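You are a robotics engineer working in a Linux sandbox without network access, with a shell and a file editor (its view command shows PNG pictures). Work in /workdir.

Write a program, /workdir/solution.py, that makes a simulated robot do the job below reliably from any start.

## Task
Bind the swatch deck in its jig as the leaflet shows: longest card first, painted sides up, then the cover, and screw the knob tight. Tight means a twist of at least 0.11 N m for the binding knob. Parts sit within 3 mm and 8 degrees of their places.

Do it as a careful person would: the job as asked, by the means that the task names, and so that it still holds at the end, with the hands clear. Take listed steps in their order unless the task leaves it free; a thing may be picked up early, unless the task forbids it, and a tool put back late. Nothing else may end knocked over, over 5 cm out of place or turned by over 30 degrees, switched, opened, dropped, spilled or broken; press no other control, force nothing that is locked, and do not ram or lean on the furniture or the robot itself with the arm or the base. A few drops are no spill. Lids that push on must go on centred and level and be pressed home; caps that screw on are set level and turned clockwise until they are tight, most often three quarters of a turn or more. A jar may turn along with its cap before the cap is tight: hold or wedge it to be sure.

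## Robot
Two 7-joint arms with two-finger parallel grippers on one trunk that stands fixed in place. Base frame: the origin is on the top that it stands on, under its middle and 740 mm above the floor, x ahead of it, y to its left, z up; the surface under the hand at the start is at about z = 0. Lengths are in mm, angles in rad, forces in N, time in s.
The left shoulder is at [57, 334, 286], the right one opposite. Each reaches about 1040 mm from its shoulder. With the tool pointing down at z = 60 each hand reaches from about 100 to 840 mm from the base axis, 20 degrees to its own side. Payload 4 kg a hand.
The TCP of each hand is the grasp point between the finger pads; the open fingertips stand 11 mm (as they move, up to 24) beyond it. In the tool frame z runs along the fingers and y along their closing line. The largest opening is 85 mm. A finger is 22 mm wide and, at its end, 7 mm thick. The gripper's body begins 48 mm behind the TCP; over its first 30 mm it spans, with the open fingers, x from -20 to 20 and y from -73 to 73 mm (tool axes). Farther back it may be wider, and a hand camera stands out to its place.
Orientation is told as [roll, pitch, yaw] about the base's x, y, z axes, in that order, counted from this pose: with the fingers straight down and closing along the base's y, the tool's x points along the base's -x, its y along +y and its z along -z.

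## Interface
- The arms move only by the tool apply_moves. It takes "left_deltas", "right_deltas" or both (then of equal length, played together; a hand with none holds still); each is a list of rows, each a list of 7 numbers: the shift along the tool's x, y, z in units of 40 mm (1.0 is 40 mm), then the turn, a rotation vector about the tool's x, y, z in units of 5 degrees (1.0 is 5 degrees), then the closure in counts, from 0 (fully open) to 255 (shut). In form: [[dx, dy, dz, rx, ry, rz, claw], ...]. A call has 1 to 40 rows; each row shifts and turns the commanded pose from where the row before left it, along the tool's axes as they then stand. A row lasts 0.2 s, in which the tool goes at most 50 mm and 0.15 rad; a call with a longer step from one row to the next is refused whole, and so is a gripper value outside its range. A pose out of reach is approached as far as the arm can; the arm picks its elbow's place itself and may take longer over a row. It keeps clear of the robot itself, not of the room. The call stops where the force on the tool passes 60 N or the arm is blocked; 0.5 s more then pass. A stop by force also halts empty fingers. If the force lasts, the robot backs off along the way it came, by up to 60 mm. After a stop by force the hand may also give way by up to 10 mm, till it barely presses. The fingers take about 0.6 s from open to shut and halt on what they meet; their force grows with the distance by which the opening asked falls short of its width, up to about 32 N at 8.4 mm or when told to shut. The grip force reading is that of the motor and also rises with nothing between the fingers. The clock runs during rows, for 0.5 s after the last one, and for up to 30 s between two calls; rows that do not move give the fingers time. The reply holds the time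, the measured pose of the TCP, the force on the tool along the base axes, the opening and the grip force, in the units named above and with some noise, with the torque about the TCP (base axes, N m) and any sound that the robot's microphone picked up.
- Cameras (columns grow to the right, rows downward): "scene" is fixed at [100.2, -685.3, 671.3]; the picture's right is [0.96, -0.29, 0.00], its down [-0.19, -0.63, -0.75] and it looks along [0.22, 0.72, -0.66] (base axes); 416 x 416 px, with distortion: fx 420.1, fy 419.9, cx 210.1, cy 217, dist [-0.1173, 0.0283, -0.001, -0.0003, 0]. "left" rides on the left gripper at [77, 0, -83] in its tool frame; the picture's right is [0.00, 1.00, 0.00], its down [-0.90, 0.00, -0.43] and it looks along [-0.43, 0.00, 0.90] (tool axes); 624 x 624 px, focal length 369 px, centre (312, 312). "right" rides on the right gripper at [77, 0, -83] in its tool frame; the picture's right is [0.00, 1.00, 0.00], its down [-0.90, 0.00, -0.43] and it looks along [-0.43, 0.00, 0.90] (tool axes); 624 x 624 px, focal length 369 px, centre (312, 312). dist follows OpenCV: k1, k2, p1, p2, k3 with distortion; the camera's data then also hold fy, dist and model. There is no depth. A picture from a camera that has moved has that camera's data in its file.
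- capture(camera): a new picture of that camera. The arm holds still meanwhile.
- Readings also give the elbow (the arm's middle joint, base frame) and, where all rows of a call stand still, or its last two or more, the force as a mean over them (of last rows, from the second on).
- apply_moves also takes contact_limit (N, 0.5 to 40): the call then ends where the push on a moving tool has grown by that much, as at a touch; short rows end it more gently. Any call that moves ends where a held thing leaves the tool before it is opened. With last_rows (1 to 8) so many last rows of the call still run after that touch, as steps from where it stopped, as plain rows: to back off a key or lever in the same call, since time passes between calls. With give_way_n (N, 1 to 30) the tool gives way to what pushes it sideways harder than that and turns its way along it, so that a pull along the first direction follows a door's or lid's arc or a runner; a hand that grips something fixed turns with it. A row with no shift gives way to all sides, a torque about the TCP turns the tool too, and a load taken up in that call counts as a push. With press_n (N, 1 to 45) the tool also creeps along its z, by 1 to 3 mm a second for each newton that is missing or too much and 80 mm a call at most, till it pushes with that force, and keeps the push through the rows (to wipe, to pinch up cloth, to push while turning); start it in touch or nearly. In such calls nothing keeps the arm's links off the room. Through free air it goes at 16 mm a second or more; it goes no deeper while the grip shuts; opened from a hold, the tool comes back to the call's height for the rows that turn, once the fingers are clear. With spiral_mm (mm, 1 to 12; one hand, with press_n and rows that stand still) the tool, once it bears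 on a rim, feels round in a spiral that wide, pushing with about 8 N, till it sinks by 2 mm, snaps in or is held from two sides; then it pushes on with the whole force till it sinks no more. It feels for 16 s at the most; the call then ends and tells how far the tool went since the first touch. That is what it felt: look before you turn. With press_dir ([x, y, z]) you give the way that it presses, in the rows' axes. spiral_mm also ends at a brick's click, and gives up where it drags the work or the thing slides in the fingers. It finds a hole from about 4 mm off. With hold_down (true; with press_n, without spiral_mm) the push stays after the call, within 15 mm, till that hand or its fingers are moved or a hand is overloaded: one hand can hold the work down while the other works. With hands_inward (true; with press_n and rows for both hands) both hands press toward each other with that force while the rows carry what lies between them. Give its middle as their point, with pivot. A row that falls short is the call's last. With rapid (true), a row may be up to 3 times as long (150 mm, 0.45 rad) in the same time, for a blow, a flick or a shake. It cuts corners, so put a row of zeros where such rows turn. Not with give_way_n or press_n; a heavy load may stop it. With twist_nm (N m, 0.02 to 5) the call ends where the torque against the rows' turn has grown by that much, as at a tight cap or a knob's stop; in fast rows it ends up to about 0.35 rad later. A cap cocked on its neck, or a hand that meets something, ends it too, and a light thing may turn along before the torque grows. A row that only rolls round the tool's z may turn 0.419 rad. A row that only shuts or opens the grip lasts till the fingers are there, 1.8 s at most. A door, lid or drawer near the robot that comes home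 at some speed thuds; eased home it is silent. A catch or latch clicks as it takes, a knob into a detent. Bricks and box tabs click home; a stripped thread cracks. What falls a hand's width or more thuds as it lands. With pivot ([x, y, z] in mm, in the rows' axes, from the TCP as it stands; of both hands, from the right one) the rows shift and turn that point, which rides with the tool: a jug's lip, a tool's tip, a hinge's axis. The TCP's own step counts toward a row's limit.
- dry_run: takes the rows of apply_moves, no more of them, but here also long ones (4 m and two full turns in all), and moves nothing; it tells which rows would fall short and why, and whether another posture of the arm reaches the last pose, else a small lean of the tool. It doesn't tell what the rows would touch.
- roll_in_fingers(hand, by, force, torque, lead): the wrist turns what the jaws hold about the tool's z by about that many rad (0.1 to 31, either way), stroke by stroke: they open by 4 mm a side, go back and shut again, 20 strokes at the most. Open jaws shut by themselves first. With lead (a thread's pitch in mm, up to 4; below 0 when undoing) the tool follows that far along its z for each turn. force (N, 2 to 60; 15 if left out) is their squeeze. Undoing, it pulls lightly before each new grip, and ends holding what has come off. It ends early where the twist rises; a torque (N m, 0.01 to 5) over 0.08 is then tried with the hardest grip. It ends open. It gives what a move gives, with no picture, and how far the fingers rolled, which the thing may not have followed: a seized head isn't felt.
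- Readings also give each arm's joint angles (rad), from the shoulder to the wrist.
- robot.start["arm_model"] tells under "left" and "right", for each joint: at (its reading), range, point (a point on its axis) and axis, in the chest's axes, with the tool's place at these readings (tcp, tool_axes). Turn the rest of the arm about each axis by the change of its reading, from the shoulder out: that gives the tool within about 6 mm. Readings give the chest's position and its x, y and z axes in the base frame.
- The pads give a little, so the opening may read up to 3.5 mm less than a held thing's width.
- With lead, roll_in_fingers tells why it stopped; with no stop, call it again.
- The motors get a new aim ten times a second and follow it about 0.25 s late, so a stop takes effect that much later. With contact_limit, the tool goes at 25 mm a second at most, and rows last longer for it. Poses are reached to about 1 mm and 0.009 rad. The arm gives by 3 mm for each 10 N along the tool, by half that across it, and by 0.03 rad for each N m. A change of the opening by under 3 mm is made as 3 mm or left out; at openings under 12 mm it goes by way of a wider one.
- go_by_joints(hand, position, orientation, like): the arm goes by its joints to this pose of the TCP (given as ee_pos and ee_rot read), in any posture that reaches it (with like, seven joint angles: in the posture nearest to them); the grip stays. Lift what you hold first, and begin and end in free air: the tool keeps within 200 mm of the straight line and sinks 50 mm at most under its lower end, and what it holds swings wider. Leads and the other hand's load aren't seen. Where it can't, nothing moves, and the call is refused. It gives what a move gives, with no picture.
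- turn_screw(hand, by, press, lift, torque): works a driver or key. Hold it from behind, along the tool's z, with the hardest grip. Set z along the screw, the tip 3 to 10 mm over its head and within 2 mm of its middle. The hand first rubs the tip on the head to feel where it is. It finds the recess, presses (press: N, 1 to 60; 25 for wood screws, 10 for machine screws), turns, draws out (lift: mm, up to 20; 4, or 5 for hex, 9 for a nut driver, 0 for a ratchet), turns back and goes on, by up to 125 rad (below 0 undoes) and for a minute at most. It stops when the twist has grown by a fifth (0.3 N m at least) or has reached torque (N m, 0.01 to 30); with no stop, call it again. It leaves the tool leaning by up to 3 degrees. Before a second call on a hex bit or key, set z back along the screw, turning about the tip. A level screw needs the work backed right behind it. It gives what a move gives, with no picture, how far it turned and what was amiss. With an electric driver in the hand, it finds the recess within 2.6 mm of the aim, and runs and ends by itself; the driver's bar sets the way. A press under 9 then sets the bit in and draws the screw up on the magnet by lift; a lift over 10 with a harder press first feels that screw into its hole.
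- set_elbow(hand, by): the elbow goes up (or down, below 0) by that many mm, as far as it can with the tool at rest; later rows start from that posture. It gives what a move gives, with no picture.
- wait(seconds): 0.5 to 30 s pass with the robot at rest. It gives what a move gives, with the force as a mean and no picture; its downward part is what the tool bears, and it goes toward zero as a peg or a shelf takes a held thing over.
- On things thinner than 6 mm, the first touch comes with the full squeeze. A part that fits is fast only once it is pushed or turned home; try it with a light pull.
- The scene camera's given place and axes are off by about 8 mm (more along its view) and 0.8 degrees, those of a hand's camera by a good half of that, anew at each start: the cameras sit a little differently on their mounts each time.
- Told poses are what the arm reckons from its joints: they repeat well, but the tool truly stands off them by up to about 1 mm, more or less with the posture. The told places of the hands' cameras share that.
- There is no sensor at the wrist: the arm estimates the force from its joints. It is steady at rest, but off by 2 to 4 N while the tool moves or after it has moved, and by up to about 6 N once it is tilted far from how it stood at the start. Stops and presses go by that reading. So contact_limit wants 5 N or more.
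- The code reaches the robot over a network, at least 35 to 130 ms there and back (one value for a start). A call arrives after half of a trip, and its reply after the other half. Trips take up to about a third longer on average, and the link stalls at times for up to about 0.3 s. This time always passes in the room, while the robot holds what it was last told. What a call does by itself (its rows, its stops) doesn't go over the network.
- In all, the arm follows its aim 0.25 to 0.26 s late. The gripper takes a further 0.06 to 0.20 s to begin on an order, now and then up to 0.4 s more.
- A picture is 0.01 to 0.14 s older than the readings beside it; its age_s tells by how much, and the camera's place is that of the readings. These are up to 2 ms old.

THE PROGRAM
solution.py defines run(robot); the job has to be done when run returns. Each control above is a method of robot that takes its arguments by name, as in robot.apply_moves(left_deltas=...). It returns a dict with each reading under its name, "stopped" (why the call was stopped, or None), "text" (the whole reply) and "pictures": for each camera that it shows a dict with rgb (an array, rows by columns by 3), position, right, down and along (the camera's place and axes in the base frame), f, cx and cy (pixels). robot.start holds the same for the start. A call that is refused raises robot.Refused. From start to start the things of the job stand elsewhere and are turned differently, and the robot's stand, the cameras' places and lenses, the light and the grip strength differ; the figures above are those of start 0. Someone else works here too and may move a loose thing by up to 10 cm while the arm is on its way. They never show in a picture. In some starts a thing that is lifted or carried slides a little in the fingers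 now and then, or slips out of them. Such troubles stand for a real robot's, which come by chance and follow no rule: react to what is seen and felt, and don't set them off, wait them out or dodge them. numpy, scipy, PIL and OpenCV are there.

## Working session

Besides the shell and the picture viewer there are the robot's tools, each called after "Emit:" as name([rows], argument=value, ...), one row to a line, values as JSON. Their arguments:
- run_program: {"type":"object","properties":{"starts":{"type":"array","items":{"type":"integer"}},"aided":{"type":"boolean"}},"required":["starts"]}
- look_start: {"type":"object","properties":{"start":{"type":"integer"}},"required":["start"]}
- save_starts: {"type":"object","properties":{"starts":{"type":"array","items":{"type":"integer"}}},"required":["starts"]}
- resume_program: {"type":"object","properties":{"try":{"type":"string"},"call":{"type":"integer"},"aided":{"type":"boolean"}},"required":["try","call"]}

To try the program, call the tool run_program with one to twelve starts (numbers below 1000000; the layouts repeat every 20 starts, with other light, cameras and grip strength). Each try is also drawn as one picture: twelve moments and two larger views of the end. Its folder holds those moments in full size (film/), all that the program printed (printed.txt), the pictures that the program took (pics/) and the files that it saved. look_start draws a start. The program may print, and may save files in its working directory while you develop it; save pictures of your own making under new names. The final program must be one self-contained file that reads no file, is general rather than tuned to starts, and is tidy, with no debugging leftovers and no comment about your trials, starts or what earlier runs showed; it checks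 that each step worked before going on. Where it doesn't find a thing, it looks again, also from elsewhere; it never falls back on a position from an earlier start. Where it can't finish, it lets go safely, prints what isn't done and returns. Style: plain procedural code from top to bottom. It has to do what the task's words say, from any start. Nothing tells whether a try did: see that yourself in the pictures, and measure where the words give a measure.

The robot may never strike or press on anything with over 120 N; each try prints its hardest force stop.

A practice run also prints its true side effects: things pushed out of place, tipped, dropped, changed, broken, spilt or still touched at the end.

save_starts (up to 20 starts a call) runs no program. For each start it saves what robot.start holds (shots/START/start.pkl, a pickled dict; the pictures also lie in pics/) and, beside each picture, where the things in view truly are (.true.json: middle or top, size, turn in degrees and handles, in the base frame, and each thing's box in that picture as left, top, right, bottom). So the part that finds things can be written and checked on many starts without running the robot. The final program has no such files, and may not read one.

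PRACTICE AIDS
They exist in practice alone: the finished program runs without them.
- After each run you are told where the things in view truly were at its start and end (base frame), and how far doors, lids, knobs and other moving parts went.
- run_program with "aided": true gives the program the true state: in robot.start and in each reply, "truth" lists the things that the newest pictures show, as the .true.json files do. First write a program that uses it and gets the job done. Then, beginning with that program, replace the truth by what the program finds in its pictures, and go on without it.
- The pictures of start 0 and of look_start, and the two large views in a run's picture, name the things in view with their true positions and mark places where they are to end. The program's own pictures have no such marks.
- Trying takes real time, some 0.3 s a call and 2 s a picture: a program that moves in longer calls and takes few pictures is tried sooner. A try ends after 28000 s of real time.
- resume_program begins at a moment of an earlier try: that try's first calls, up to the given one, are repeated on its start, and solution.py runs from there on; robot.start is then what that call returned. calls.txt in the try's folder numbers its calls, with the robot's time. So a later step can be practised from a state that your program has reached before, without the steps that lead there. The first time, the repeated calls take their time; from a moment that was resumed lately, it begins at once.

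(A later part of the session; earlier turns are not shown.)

```bash
cd /workdir; python3 - <<'E'
import re
L=open('runs/005_start3/printed.txt').read().split('\n')
for l in L:
    if l.startswith('{'): print(l[:700])
i=0
while i<len(L):
    if L[i] in('left','right'):
        o=[]
        for l in L[i+3:i+7]:
            o.append('ok' if 'in reach' in l and 'short' not in l else re.sub(r'.*?\(row \d+: ','',l)[:48])
        print(L[i],L[i+1].strip(),L[i+2].strip(),o); i+=7
    else: i+=1
E
```

```text
{'stopped': None, 'text': 'right hand would fall short: row 5, 6, 7, 8 (row 5: joint 4 at its end (1 is at the shoulder); short by 23.0 mm and 0.0 rad; no clear posture reaches the last pose from here; it does with the tool turned by [0.0, 0.262, 0.0] rad about the base axes)', 'right hand would fall short': 'row 5, 6, 7, 8 (row 5: joint 4 at its end (1 is at the shoulder); short by 23.0 mm and 0.0 rad; no clear posture reaches the last pose from here; it does with the tool turned by [0.0, 0.262, 0.0] rad about the base axes)', 'pictures': {}}
right 203 -389 ['joint 4 at its end (1 is at the shoulder); short', 'joint 4 at its end (1 is at the shoulder); short', 'ok', 'ok']
right 227 -323 ['joint 4 at its end (1 is at the shoulder); short', 'joint 4 at its end (1 is at the shoulder); short', 'ok', 'ok']
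right 283 -257 ['ok', 'ok', 'ok', 'ok']
right 253 -389 ['joint 4 at its end (1 is at the shoulder); short', 'ok', 'ok', 'ok']
right 203 -339 ['joint 4 at its end (1 is at the shoulder); short', 'joint 4 at its end (1 is at the shoulder); short', 'ok', 'ok']
right 227 -273 ['joint 4 at its end (1 is at the shoulder); short', 'ok', 'ok', 'ok']
right 153 -239 ['joint 4 at its end (1 is at the shoulder); short', 'joint 4 at its end (1 is at the shoulder); short', 'joint 4 at its end (1 is at the shoulder); short', 'ok']
right 177 -173 ['joint 4 at its end (1 is at the shoulder); short', 'ok', 'ok', 'ok']
right 233 -107 ['ok', 'ok', 'ok', 'ok']
right 169 -41 ['ok', 'ok', 'ok', 'ok']
right 137 127 ['ok', 'ok', 'ok', 'ok']
right 193 193 ['ok', 'ok', 'ok', 'ok']
right 161 259 ['the arm would meet the other arm; short by 20.0 ', 'ok', 'ok', 'ok']
right 211 259 ['ok', 'ok', 'ok', 'ok']
right 243 193 ['ok', 'ok', 'ok', 'ok']
right 337 259 ['ok', 'ok', 'ok', 'ok']
right 387 -389 ['ok', 'ok', 'ok', 'ok']
right 437 -389 ['ok', 'ok', 'ok', 'ok']
left 203 -389 ['joint 4 at its end (1 is at the shoulder); short', 'joint 4 at its end (1 is at the shoulder); short', 'joint 4 at its end (1 is at the shoulder); short', 'the arm would meet the other arm; short by 9.0 m']
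left 227 -323 ['ok', 'ok', 'ok', 'the arm would meet the other arm; short by 31.0 ']
left 283 -257 ['ok', 'ok', 'ok', 'ok']
left 253 -389 ['joint 4 at its end (1 is at the shoulder); short', 'joint 4 at its end (1 is at the shoulder); short', 'joint 4 at its end (1 is at the shoulder); short', 'joint 4 at its end (1 is at the shoulder); short']
left 203 -339 ["the arm would meet the robot's body; short by 31", 'ok', 'ok', 'the arm would meet the other arm; short by 13.0 ']
left 227 -273 ['ok', 'ok', 'ok', 'ok']
left 153 -239 ['the arm would meet the other arm; short by 7.0 m', 'ok', 'ok', 'ok']
left 177 -173 ['ok', 'ok', 'ok', 'ok']
left 233 -107 ['ok', 'ok', 'ok', 'ok']
left 169 -41 ['ok', 'ok', 'ok', 'ok']
left 137 127 ['joint 4 at its end (1 is at the shoulder); short', 'ok', 'ok', 'ok']
left 193 193 ['joint 4 at its end (1 is at the shoulder); short', 'ok', 'ok', 'ok']
left 161 259 ['joint 4 at its end (1 is at the shoulder); short', 'joint 4 at its end (1 is at the shoulder); short', 'joint 4 at its end (1 is at the shoulder); short', 'ok']
left 211 259 ['joint 4 at its end (1 is at the shoulder); short', 'joint 4 at its end (1 is at the shoulder); short', 'ok', 'ok']
left 243 193 ['ok', 'ok', 'ok', 'ok']
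left 337 259 ['ok', 'ok', 'ok', 'ok']
left 387 -389 ['joint 4 at its end (1 is at the shoulder); short', 'joint 4 at its end (1 is at the shoulder); short', 'joint 4 at its end (1 is at the shoulder); short', 'joint 4 at its end (1 is at the shoulder); short']
left 437 -389 ['joint 4 at its end (1 is at the shoulder); short', 'joint 4 at its end (1 is at the shoulder); short', 'joint 4 at its end (1 is at the shoulder); short', 'joint 4 at its end (1 is at the shoulder); short']
```

```bash
cd /workdir; cat > lib1.py <<'E'
import numpy as np, json, pickle
from scipy.spatial.transform import Rotation as Rot
R0=np.diag([-1.,1,-1])
S={}
def ori(yaw=0,pitch=0,roll=0): return Rot.from_euler('xyz',[roll,pitch,yaw]).as_matrix()@R0
def pose(h):
    r=S['r']; return np.array(r[h+'_ee_pos'],float), Rot.from_euler('xyz',r[h+'_ee_rot']).as_matrix()@R0
def init(robot):
    S['robot']=robot; S['r']=robot.start; S['claw']={'left':0,'right':0}; S['aim']={h:pose(h) for h in ('left','right')}; S['log']=[]
def claw_for(w): return float(np.clip(255*(1-w/85.),0,255))
def rows_to(p,R,p1,R1,claw,step=40,astep=0.13):
    rv=Rot.from_matrix(R.T@R1).as_rotvec()
    n=int(max(1,np.ceil(np.linalg.norm(p1-p)/step),np.ceil(np.linalg.norm(rv)/astep)))
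    rows=[]
    for i in range(n):
        Ri=R@Rot.from_rotvec(rv*i/n).as_matrix()
        rows.append([*(Ri.T@(p1-p)/n/40),*(np.degrees(rv)/n/5),claw])
    return [[float(v) for v in r] for r in rows]
def show(h,tag=''):
    r=S['r']; print(tag,'t',r['time'],r[h+'_ee_pos'],r[h+'_ee_rot'],'F',r[h+'_wrist_force'],'T',r[h+'_torque'],'w',r[h+'_gripper_width'],r[h+'_grasp_force'],r['stopped'],[ (k,v) for k,v in r.items() if 'sound' in k or 'short' in k])
def plan(h,way,step=40):
    p,R=S['aim'][h]; rows=[]
    for p1,R1 in way:
        p1=np.array(p1,float); rows+=rows_to(p,R,p1,R1,S['claw'][h],step); p,R=p1,R1
    return rows,p,R
def move(h,*way,claw=None,step=40,gain=0.3,**kw):
    if claw is not None: S['claw'][h]=claw
    rows,p,R=plan(h,way,step)
    S['r']=S['robot'].apply_moves(**{h+'_deltas':rows},**kw)
    pm,Rm=pose(h); e=pm-p; rv=Rot.from_matrix(Rm@R.T).as_rotvec()
    show(h,'move %s err %s %s'%(np.round(p,1),np.round(e,1),np.round(rv*1000)))
    if S['r']['stopped'] or np.linalg.norm(e)>4:
        S['aim'][h]=(pm,Rm); print(S['r']['text'].split('chest axes')[-1]); return False
    S['aim'][h]=(p+gain*e,Rot.from_rotvec(gain*rv).as_matrix()@R); return True
def reach(h,*way):
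    rows,_,_=plan(h,way,60)
    return 'fall short' not in S['robot'].dry_run(**{h+'_deltas':rows})['text']
def grip(h,claw,n=1):
    S['claw'][h]=claw
    S['r']=S['robot'].apply_moves(**{h+'_deltas':[[0,0,0,0,0,0,claw]]*n}); show(h,'grip %d'%claw)
def cap(c,tag=''):
    r=S['robot'].capture(camera=c)
    T={t['name']:t for t in r.get('truth',[])}
    S.setdefault('T',{}).update(T)
    pic={k:v for k,v in r['pictures'][c].items() if k!='rgb'}
    S['log'].append(dict(tag=tag,cam=c,pic=pic,truth=T,pose=pose(c) if c!='scene' else None,w=S['r'].get(c+'_gripper_width')))
    pickle.dump(S['log'],open('log.pkl','wb'))
    return T
E
cat lib1.py > solution.py; cat >> solution.py <<'E'
BACK=0.0
def rel(h,t):
    p,R=pose(h)
    return 'TRUE %s c %s yaw %s tilt %s z %s in tool %s'%(t['name'],t['centre'],t['yaw'],t['tilt'],t['foot_top_z'],np.round(R.T@(np.array(t['centre'])-p),1))
def run(robot):
    init(robot); h='right'
    S['T']={t['name']:t for t in robot.start['truth']}
    move('left',([330,200,320],ori())); cap('left','survey'); move('left',([400,450,320],ori()))
    move(h,([330,-200,320],ori())); cap(h,'survey')
    move(h,([330,30,320],ori())); cap(h,'survey')
    T=S['T']; u=T['umber swatch card']['centre']
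    post=np.array([u[0]+21,u[1]-84,56.])
    for yaw,off in ((0,[0,0]),(80,[0,0]),(-80,[0,0])):
        move(h,(post+[-30,0,90],ori(np.radians(yaw)))); cap(h,'calib')
    move(h,(post+[-30,0,90],ori(0,0.45))); cap(h,'calib')
    move(h,(post+[0,0,40],ori())); cap(h,'jig')
    names=sorted([n for n in T if 'card' in n],key=lambda n:-T[n]['size'][1])+['deck cover']
    top=21
    for n in names:
        for attempt in range(2):
            t=T[n]; L=t['size'][1]; th=3 if n=='deck cover' else 2
            a=np.radians(t['yaw']+90); ax=np.array([np.cos(a),np.sin(a),0])
            hole=np.array(t['centre'])+ax*(L/2-12); hole[2]=14
            g=hole-ax*BACK
            for pitch in np.radians([0,12,20,28]):
                R=ori(a,pitch)
                off=-R[:,2]*23+[0,0,-5+11*np.sin(pitch)]
                if reach(h,(g+off+[0,0,60],R),(g+off,R)): break
            move(h,(S['aim'][h][0]*[1,1,0]+[0,0,100],S['aim'][h][1]),(g+off+[0,0,60],R),claw=claw_for(48))
            cap(h,'above '+n); print(rel(h,T[n]))
            if np.linalg.norm(np.array(T[n]['centre'])-t['centre'])<2: break
            print('MOVED')
        move(h,(g+off+[0,0,12],R)); move(h,(g+off,R),contact_limit=8,step=4)
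        grip(h,175); cap(h,'gripped '+n); print(rel(h,T[n]))
        R1=ori(0,pitch); off1=-R1[:,2]*23+[0,0,-5+11*np.sin(pitch)]
        q=post+off1-[BACK,0,0]
        ok=move(h,(g+off+[0,0,54],R),(q+[30,55,12],R1)); cap(h,'beside '+n); print(rel(h,T[n]))
        ok=ok and move(h,(q+[0,0,12],R1),(q+[0,0,4],R1)); cap(h,'hover '+n); print(rel(h,T[n]))
        if not ok or S['r'][h+'_gripper_width']<33:
            print('LOST',n); move(h,(S['aim'][h][0]+[0,0,40],R1),claw=0); cap(h,'lost'); print(rel(h,T[n])); cap('scene'); print(rel(h,T[n])); return
        q[2]+=top+6-56
        move(h,(q,R1),contact_limit=8,step=4); print(rel(h,{t['name']:t for t in S['r']['truth']}.get(n,T[n])))
        grip(h,claw_for(44))
        move(h,(q*[1,1,0]+[0,0,100],R1),(post+[20,0,50],ori())); cap(h,'placed '+n); print(rel(h,T[n]))
        top+=th
    k=np.array(T['binding knob']['centre']); k[2]=6
    d=k-post; yaw=0 if abs(d[0])>abs(d[1]) else np.pi/2
    R=ori(yaw)
    move(h,(k+[0,0,90],R),claw=claw_for(36)); cap(h,'above knob'); k=np.array(T['binding knob']['centre']); k[2]=6
    move(h,(k+[0,0,90],R),(k+[0,0,45],R)); move(h,(k+[0,0,30],R),contact_limit=8,step=4); grip(h,230); cap(h,'gripped knob'); print(rel(h,T['binding knob']))
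    R=ori()
    move(h,(k+[0,0,95],S['aim'][h][1]),(post+[0,0,40],R),(post+[0,0,33],R)); cap(h,'hover knob'); print(rel(h,T['binding knob']))
    move(h,(post+[0,0,22],R),contact_limit=6,step=2); cap(h,'on knob'); print(rel(h,T['binding knob']))
E
```

```text
(no output)
```

Emit:
run_program(starts=[1], aided=true)

```text
start 1: the program ran to its end; ended at 111 s after 121 calls; force stops 0; side effects: none; picture: runs/006_start1/film.png
truly, at the start (base frame, mm): umber swatch card middle [304.0, 127.0, 15.0], turned -90.0 degrees; sienna swatch card middle [204.0, -107.0, 15.0], turned -90.0 degrees; sap swatch card middle [312.0, -239.0, 15.0], turned -90.0 degrees; leaf swatch card middle [316.0, 259.0, 15.0], turned -90.0 degrees; viridian swatch card middle [320.0, -41.0, 15.0], turned -90.0 degrees; cerulean swatch card middle [324.0, -173.0, 15.0], turned -90.0 degrees; ultramarine swatch card middle [184.0, 193.0, 15.0], turned -90.0 degrees; violet swatch card middle [332.0, 193.0, 15.0], turned -90.0 degrees; rose swatch card middle [176.0, -173.0, 15.0], turned -90.0 degrees; alizarin swatch card middle [172.0, -41.0, 15.0], turned -90.0 degrees; burnt orange swatch card middle [168.0, 259.0, 15.0], turned -90.0 degrees; lemon swatch card middle [352.0, -107.0, 15.0], turned -90.0 degrees; deck cover middle [157.0, 127.0, 16.0], turned -90.0 degrees; binding knob middle [346.0, 84.0, 15.0], turned 0.0 degrees; swatch leaflet middle [522.0, 19.0, 133.0], turned -90.0 degrees; deck back middle [248.0, 43.0, 37.0], turned -90.0 degrees
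truly, at the end (base frame, mm): umber swatch card middle [246.0, 30.0, 23.0], turned -90.0 degrees; sienna swatch card middle [251.0, 31.0, 25.0], turned -91.0 degrees; sap swatch card middle [254.0, 30.0, 27.0], turned -90.0 degrees; leaf swatch card middle [259.0, 31.0, 29.0], turned -91.0 degrees; viridian swatch card middle [263.0, 31.0, 31.0], turned -91.0 degrees; cerulean swatch card middle [267.0, 31.0, 33.0], turned -90.0 degrees; ultramarine swatch card middle [290.0, 110.0, 18.0], turned -125.0 degrees; violet swatch card middle [327.0, 180.0, 15.0], turned -90.0 degrees; rose swatch card middle [170.0, -185.0, 15.0], turned -91.0 degrees; alizarin swatch card middle [166.0, -52.0, 15.0], turned -90.0 degrees; burnt orange swatch card middle [164.0, 248.0, 15.0], turned -91.0 degrees; lemon swatch card middle [347.0, -118.0, 15.0], turned -90.0 degrees; deck cover middle [153.0, 107.0, 16.0], turned -110.0 degrees; binding knob middle [341.0, 72.0, 15.0], turned -1.0 degrees; deck back middle [243.0, 31.0, 37.0], turned -90.0 degrees; swatch board middle [249.0, -2.0, 26.0], turned -90.0 degrees
0, 39.0] in tool [53.5 -0.4 16.2]
grip 122 t 100.0 [325.4, 43.3, 54.2] [0.0, 0.0, 0.002] F [0.2, -1.6, -0.6] T [0.39, -0.03, -0.06] w 44.1 0.0 None []
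move [345.  43. 106.] err [0.1 0.2 0.4] [2. 2. 2.] t 101.2 [345.1, 43.2, 106.4] [0.002, 0.002, 0.002] F [-0.7, -0.1, -1.3] T [0.26, -0.09, -0.15] w 44.1 0.0 None []
TRUE cerulean swatch card c [273.0, 43.0, 33.0] yaw -90.0 tilt 0 z [32.0, 34.0] in tool [72.  -0.2 73.5]
move [233. 193.  92.] err [ 0.7  0.5 -1. ] [-2. -2. -5.] t 103.0 [233.7, 193.5, 91.0] [-0.002, -0.002, -0.005] F [-0.9, 0.3, -2.8] T [0.17, -0.22, -0.1] w 48.1 0.0 None []
TRUE ultramarine swatch card c [184.0, 193.0, 15.0] yaw -90.0 tilt 0 z [14.0, 16.0] in tool [49.8 -0.6 75.9]
move [233. 193.  44.] err [ 0.5  0.4 -0.4] [-2.  0. -5.] t 104.0 [233.5, 193.4, 43.6] [-0.002, 0.0, -0.005] F [-0.3, 0.4, -0.5] T [0.02, 0.12, 0.03] w 48.1 0.1 None []
move [233. 193.  32.] err [0.8 0.6 0. ] [ 0.  0. -5.] t 105.2 [233.8, 193.6, 32.0] [0.0, 0.0, -0.005] F [-0.5, 0.3, -0.8] T [0.06, 0.2, 0.03] w 48.1 0.1 None []
grip 175 t 106.3 [233.8, 193.6, 32.2] [0.0, 0.0, -0.005] F [-0.5, 0.3, -0.4] T [0.08, 0.18, 0.06] w 36.0 34.9 None []
TRUE ultramarine swatch card c [184.0, 193.0, 15.0] yaw -90.0 tilt 2 z [14.0, 17.0] in tool [49.8 -0.8 17.2]
move [355.  98.  86.] err [ 0.6 -0.3  0.1] [ 2.  2. -3.] t 108.6 [355.6, 97.7, 86.1] [0.002, 0.002, -0.003] F [-0.8, 0.6, -1.5] T [0.0, -0.06, -0.27] w 36.0 41.7 None []
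TRUE ultramarine swatch card c [308.0, 98.0, 40.0] yaw -90.0 tilt 24 z [15.0, 65.0] in tool [47.5  0.1 46.2]
move [325.  43.  78.] err [ 0.6 -1.1 -0.2] [2. 0. 0.] t 109.7 [325.6, 41.9, 77.8] [0.002, 0.0, 0.0] F [-1.4, 0.2, -0.7] T [0.08, -0.01, -0.04] w 26.7 0.0 stopped in row 3 (right hand): the held thing left the tool; the commanded pose is now the measured one []
: [[1.0, -0.0001, 0.0], [0.0001, 1.0, 0.0], [0.0, 0.0, 1.0]]
stopped in row 3 (right hand): the held thing left the tool; the commanded pose is now the measured one
TRUE ultramarine swatch card c [290.0, 110.0, 18.0] yaw -125.0 tilt 13 z [6.0, 30.0] in tool [35.6 68.  59.9]
LOST ultramarine swatch card
move [325.6  41.9 117.8] err [-0.1  0.3  0.3] [-3.  2.  0.] t 111.0 [325.5, 42.2, 118.1] [-0.003, 0.002, 0.0] F [-0.2, -0.7, -0.9] T [0.26, 0.01, -0.11] w 85.3 0.1 None []
TRUE ultramarine swatch card c [290.0, 110.0, 18.0] yaw -125.0 tilt 13 z [6.0, 30.0] in tool [ 35.3  68.1 100. ]
TRUE ultramarine swatch card c [290.0, 110.0, 18.0] yaw -125.0 tilt 13 z [6.0, 30.0] in tool [ 35.3  68.1 100. ]
```

```bash
cd /workdir; cut -c1-175 runs/006_start1/printed.txt | sed -n '8,45p'; grep TRUE runs/006_start1/printed.txt | sed -n '19,40p'; cat runs/006_start1/calls.txt | tail -12; ls runs/006_start1
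```

```text
move [295.  43. 146.] err [-0.1  0.4 -0.1] [ 1. -1.  5.] t 20.8 [294.9, 43.4, 145.9] [0.001, 0.449, 0.005] F [-0.6, -1.6, -2.3] T [0.41, 0.17, -0.25] w 85.3 0.1 None []
move [325.  43.  96.] err [ 0.1 -0.2  0. ] [-2.  4. -3.] t 22.2 [325.1, 42.8, 96.0] [-0.002, 0.004, -0.003] F [-1.7, 0.1, -1.0] T [0.13, -0.26, -0.12] w 85.3 0.1 None []
move [377. 127.  92.] err [-0.5 -0.1 -0.5] [-5.  5. -4.] t 23.6 [376.5, 126.9, 91.5] [-0.005, 0.005, -0.004] F [-1.9, 1.1, -0.3] T [-0.12, -0.19, -0.11] w 48.1 0.1 None []
TRUE umber swatch card c [304.0, 127.0, 15.0] yaw -90.0 tilt 0 z [14.0, 16.0] in tool [72.1  0.2 76.9]
move [377. 127.  44.] err [-0.3  0.4 -0.3] [ 0.  0. -2.] t 24.6 [376.7, 127.4, 43.7] [0.0, 0.0, -0.002] F [-0.9, 0.1, -0.8] T [-0.02, -0.11, -0.14] w 48.4 0.1 None []
move [377. 127.  32.] err [-0.1  0.2  0.3] [ 0.  0. -3.] t 25.8 [376.9, 127.2, 32.3] [0.0, 0.0, -0.003] F [-0.9, -0.5, -1.7] T [0.23, -0.12, -0.09] w 48.1 0.0 None []
grip 175 t 27.5 [376.9, 127.2, 32.5] [0.0, 0.002, -0.003] F [-1.0, -0.5, -1.8] T [0.23, -0.12, -0.09] w 36.0 42.0 None []
TRUE umber swatch card c [304.0, 127.0, 15.0] yaw -90.0 tilt 1 z [14.0, 16.0] in tool [72.9 -0.4 17.6]
move [355.  98.  86.] err [-0.1  0.6  0.3] [ 2. -2. -2.] t 28.7 [354.9, 98.6, 86.3] [0.002, -0.002, -0.002] F [0.1, 0.4, -0.9] T [0.19, 0.03, -0.02] w 36.0 42.7 None []
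TRUE umber swatch card c [282.0, 98.0, 69.0] yaw -90.0 tilt 1 z [68.0, 70.0] in tool [72.9 -0.8 17.2]
move [325.  43.  78.] err [ 0.3 -0.5 -0.1] [ 0.  0. -3.] t 29.9 [325.3, 42.5, 77.9] [0.0, 0.0, -0.003] F [-0.8, 1.9, -0.8] T [-0.01, -0.18, 0.09] w 36.0 42.4 None []
TRUE umber swatch card c [252.0, 42.0, 61.0] yaw -90.0 tilt 1 z [59.0, 62.0] in tool [73.3 -0.7 16.9]
move [325.  43.  45.] err [ 0.   0.1 -0.6] [2. 2. 7.] t 32.3 [325.0, 43.1, 44.4] [0.002, 0.002, 0.007] F [-1.0, -0.2, 0.2] T [0.23, -0.22, 0.01] w 36.0 42.3 None []
TRUE umber swatch card c [252.0, 42.0, 27.0] yaw -89.0 tilt 1 z [26.0, 28.0] in tool [73.  -0.6 17.5]
grip 122 t 33.2 [325.0, 42.8, 44.4] [0.002, 0.002, 0.007] F [-1.1, -0.4, -0.3] T [0.2, -0.22, 0.03] w 44.1 0.0 None []
move [345.  43. 106.] err [ 0.6 -0.4  0. ] [2. 2. 5.] t 34.4 [345.6, 42.6, 106.0] [0.002, 0.002, 0.005] F [-0.1, 0.0, -1.2] T [0.0, 0.0, -0.04] w 44.1 0.0 None []
TRUE umber swatch card c [252.0, 42.0, 23.0] yaw -89.0 tilt 0 z [22.0, 24.0] in tool [93.4 -0.3 83.2]
move [ 273. -107.   92.] err [ 0.1 -0.7 -0.1] [-2. -9.  7.] t 36.2 [273.1, -107.7, 91.9] [-0.002, -0.009, 0.007] F [-0.8, 0.6, -2.2] T [0.16, -0.18, -0.21] w 48.1 0.1 None []
TRUE sienna swatch card c [204.0, -107.0, 15.0] yaw -90.0 tilt 0 z [14.0, 16.0] in tool [69.8  1.3 76.3]
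move [ 273. -107.   44.] err [-0.7 -0.2 -1.1] [-4. -4. -2.] t 37.2 [272.3, -107.2, 42.9] [-0.004, -0.004, -0.002] F [-0.9, 0.6, -1.7] T [0.01, -0.1, -0.23] w 48.1 0.1 None []
move [ 273. -107.   32.] err [ 0.2 -0.6  0. ] [-4. -4. -2.] t 38.3 [273.2, -107.6, 32.0] [-0.004, -0.004, -0.002] F [-0.3, 0.4, -2.0] T [0.06, 0.07, -0.18] w 48.1 0.0 None []
grip 175 t 39.3 [273.1, -107.4, 32.1] [0.002, 0.004, -0.002] F [-0.5, 1.2, -1.5] T [-0.06, 0.07, -0.17] w 36.0 34.8 None []
TRUE sienna swatch card c [204.0, -107.0, 15.0] yaw -90.0 tilt 2 z [14.0, 17.0] in tool [69.   0.2 17.4]
move [355.  98.  86.] err [ 0.5  0.2 -0.1] [ 0.  0. -2.] t 41.6 [355.5, 98.2, 85.9] [0.0, 0.0, -0.002] F [-0.1, -0.8, -1.5] T [0.22, -0.1, -0.31] w 36.0 34.1 None []
TRUE sienna swatch card c [287.0, 98.0, 63.0] yaw -90.0 tilt 5 z [55.0, 71.0] in tool [68.5 -0.3 22.9]
move [325.  43.  78.] err [-0.2 -0.5 -0.2] [ 0.  2. -2.] t 42.8 [324.8, 42.5, 77.8] [0.0, 0.002, -0.002] F [-0.3, -0.1, -1.5] T [0.23, -0.04, -0.12] w 36.0 34.7 None []
TRUE sienna swatch card c [256.0, 43.0, 55.0] yaw -90.0 tilt 5 z [47.0, 63.0] in tool [68.8  0.4 22.9]
move [325.  43.  47.] err [0.8 0.4 0.2] [ 2.  9. -2.] t 45.0 [325.8, 43.4, 47.2] [0.002, 0.009, -0.002] F [0.5, -0.2, 1.3] T [0.21, 0.45, -0.15] w 36.0 34.9 None []
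TRUE sienna swatch card c [256.0, 44.0, 28.0] yaw -90.0 tilt 2 z [24.0, 32.0] in tool [69.6  0.4 19.8]
grip 122 t 46.0 [325.4, 43.4, 47.1] [0.003, -0.003, -0.002] F [-0.2, -0.3, -1.8] T [0.17, 0.2, -0.11] w 44.1 0.0 None []
move [345.  43. 106.] err [-0.2 -0.5  0.1] [ 3. -2.  0.] t 47.1 [344.8, 42.5, 106.1] [0.003, -0.002, 0.0] F [0.4, -0.2, -1.1] T [0.24, 0.13, -0.15] w 44.1 0.0 None []
TRUE sienna swatch card c [256.0, 43.0, 25.0] yaw -90.0 tilt 0 z [24.0, 26.0] in tool [89.   0.3 80.9]
move [ 377. -239.   92.] err [0.1 0.  0.2] [ 3. -2.  0.] t 49.7 [377.1, -239.0, 92.2] [0.003, -0.002, 0.0] F [0.1, 0.4, -1.6] T [0.09, 0.09, -0.07] w 48.1 0.0 None []
TRUE sap swatch card c [312.0, -239.0, 15.0] yaw -90.0 tilt 0 z [14.0, 16.0] in tool [65.3 -0.2 77.1]
move [ 377. -239.   44.] err [ 0.1  0.6 -0.3] [3. 0. 0.] t 50.7 [377.1, -238.4, 43.7] [0.003, 0.0, 0.0] F [-2.2, 1.0, -1.0] T [0.12, -0.3, -0.02] w 48.1 0.0 None []
move [ 377. -239.   32.] err [ 0.2  0.2 -0.4] [ 1. -2.  0.] t 51.9 [377.2, -238.8, 31.6] [0.001, -0.002, 0.0] F [-0.7, 0.8, 0.4] T [0.1, -0.09, -0.14] w 48.1 0.0 None []
grip 175 t 52.8 [377.2, -238.8, 31.7] [0.001, -0.002, 0.0] F [-0.6, 0.9, 0.8] T [0.06, -0.08, -0.11] w 36.0 33.8 None []
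TRUE sap swatch card c [312.0, -239.0, 15.0] yaw -90.0 tilt 1 z [14.0, 16.0] in tool [65.2 -0.2 16.6]
TRUE leaf swatch card c [316.0, 259.0, 15.0] yaw -90.0 tilt 0 z [14.0, 16.0] in tool [60.3  0.3 76.5]
TRUE leaf swatch card c [316.0, 259.0, 15.0] yaw -90.0 tilt 1 z [14.0, 16.0] in tool [61.1  0.3 17. ]
TRUE leaf swatch card c [294.0, 97.0, 70.0] yaw -90.0 tilt 1 z [69.0, 71.0] in tool [61.2 -0.3 16.3]
TRUE leaf swatch card c [264.0, 42.0, 61.0] yaw -90.0 tilt 1 z [60.0, 62.0] in tool [61.4 -0.5 16.6]
TRUE leaf swatch card c [264.0, 43.0, 34.0] yaw -90.0 tilt 1 z [33.0, 36.0] in tool [61.4 -0.5 16.9]
TRUE leaf swatch card c [264.0, 43.0, 29.0] yaw -90.0 tilt 0 z [28.0, 30.0] in tool [80.9  0.6 77.3]
TRUE viridian swatch card c [320.0, -41.0, 15.0] yaw -90.0 tilt 0 z [14.0, 16.0] in tool [56.7  0.  76.4]
TRUE viridian swatch card c [320.0, -41.0, 15.0] yaw -90.0 tilt 1 z [14.0, 16.0] in tool [56.9  0.2 16.9]
TRUE viridian swatch card c [299.0, 98.0, 70.0] yaw -90.0 tilt 1 z [68.0, 71.0] in tool [56.6 -0.1 16.2]
TRUE viridian swatch card c [268.0, 44.0, 62.0] yaw -90.0 tilt 1 z [60.0, 64.0] in tool [57.3 -0.  16.6]
TRUE viridian swatch card c [268.0, 44.0, 36.0] yaw -90.0 tilt 1 z [35.0, 38.0] in tool [57.3  0.3 16.7]
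TRUE viridian swatch card c [268.0, 44.0, 31.0] yaw -90.0 tilt 0 z [30.0, 32.0] in tool [77.4  1.1 75.3]
TRUE cerulean swatch card c [324.0, -173.0, 15.0] yaw -90.0 tilt 0 z [14.0, 16.0] in tool [52.7  0.3 77.4]
TRUE cerulean swatch card c [324.0, -173.0, 15.0] yaw -90.0 tilt 1 z [14.0, 17.0] in tool [53.  -0.3 16.5]
TRUE cerulean swatch card c [302.0, 98.0, 69.0] yaw -90.0 tilt 1 z [68.0, 71.0] in tool [53.  -0.  16.4]
TRUE cerulean swatch card c [273.0, 43.0, 62.0] yaw -90.0 tilt 1 z [61.0, 64.0] in tool [52.1 -0.1 16.5]
TRUE cerulean swatch card c [272.0, 43.0, 38.0] yaw -90.0 tilt 1 z [36.0, 39.0] in tool [53.5 -0.4 16.2]
TRUE cerulean swatch card c [273.0, 43.0, 33.0] yaw -90.0 tilt 0 z [32.0, 34.0] in tool [72.  -0.2 73.5]
TRUE ultramarine swatch card c [184.0, 193.0, 15.0] yaw -90.0 tilt 0 z [14.0, 16.0] in tool [49.8 -0.6 75.9]
TRUE ultramarine swatch card c [184.0, 193.0, 15.0] yaw -90.0 tilt 2 z [14.0, 17.0] in tool [49.8 -0.8 17.2]
TRUE ultramarine swatch card c [308.0, 98.0, 40.0] yaw -90.0 tilt 24 z [15.0, 65.0] in tool [47.5  0.1 46.2]
TRUE ultramarine swatch card c [290.0, 110.0, 18.0] yaw -125.0 tilt 13 z [6.0, 30.0] in tool [35.6 68.  59.9]
110 103.1 s capture
111 104.0 s apply_moves
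112 105.2 s apply_moves
113 106.3 s apply_moves
114 106.4 s capture
115 108.6 s apply_moves
116 108.7 s capture
117 109.7 s apply_moves
118 109.8 s capture
119 111.0 s apply_moves
120 111.0 s capture
121 111.1 s capture
calls.txt
film
film.png
log.pkl
pics
printed.txt
solution.py
```

View /workdir/runs/006_start1/film.png

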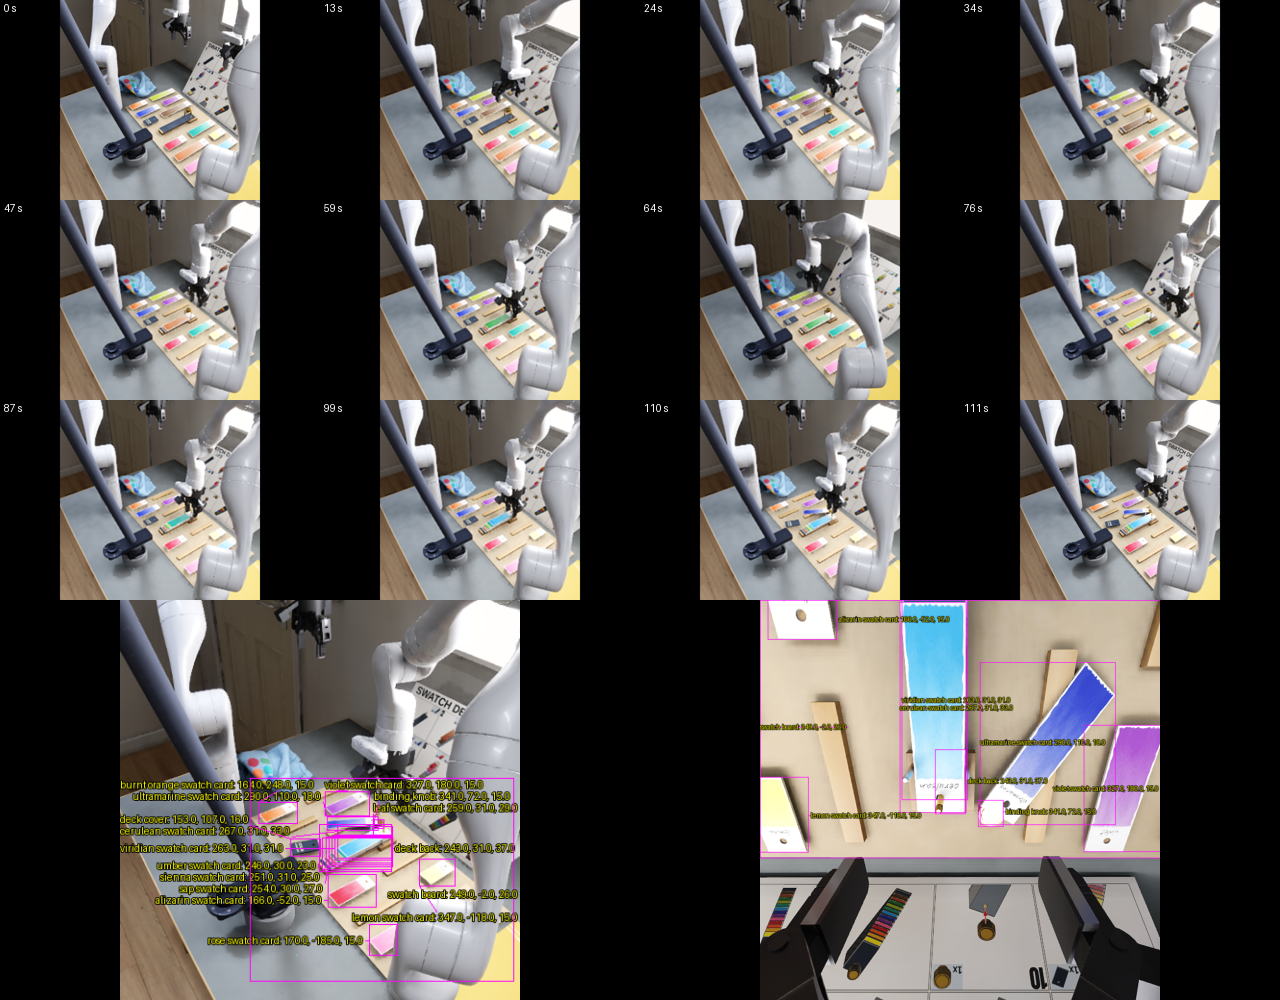

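```bash
cd /workdir; python3 - <<'E'
s=open('solution.py').read()
s=s.replace("            g=hole-ax*BACK\n","            BACK=max(L/2-12,38); g=hole-ax*BACK\n")
s=s.replace("grip(h,175)","grip(h,255)")
s=s.replace("ok=move(h,(g+off+[0,0,54],R),(q+[30,55,12],R1)); cap(h,'beside '+n); print(rel(h,T[n]))","""ok=move(h,(g+off+[0,0,60],R)); print('lifted',rel(h,{t['name']:t for t in S['r']['truth']}.get(n,T[n])))
        ok=ok and move(h,(q+[BACK+20,55,18],R1)); cap(h,'beside '+n); print(rel(h,T[n]))""")
s=s.replace("ok=ok and move(h,(q+[0,0,12],R1)","ok=ok and move(h,(q+[0,0,18],R1)")
s=s.replace("    print('MOVED')","    print('MOVED')").replace("cap(h,'gripped '+n); print(rel(h,T[n]))","print(rel(h,{t['name']:t for t in S['r']['truth']}.get(n,T[n])))")
s=s.replace("def run(robot):","def run(robot):\n    try: run1(robot)\n    finally: print('END')\ndef run1(robot):")
open('solution.py','w').write(s)
E
```

```text
(no output)
```

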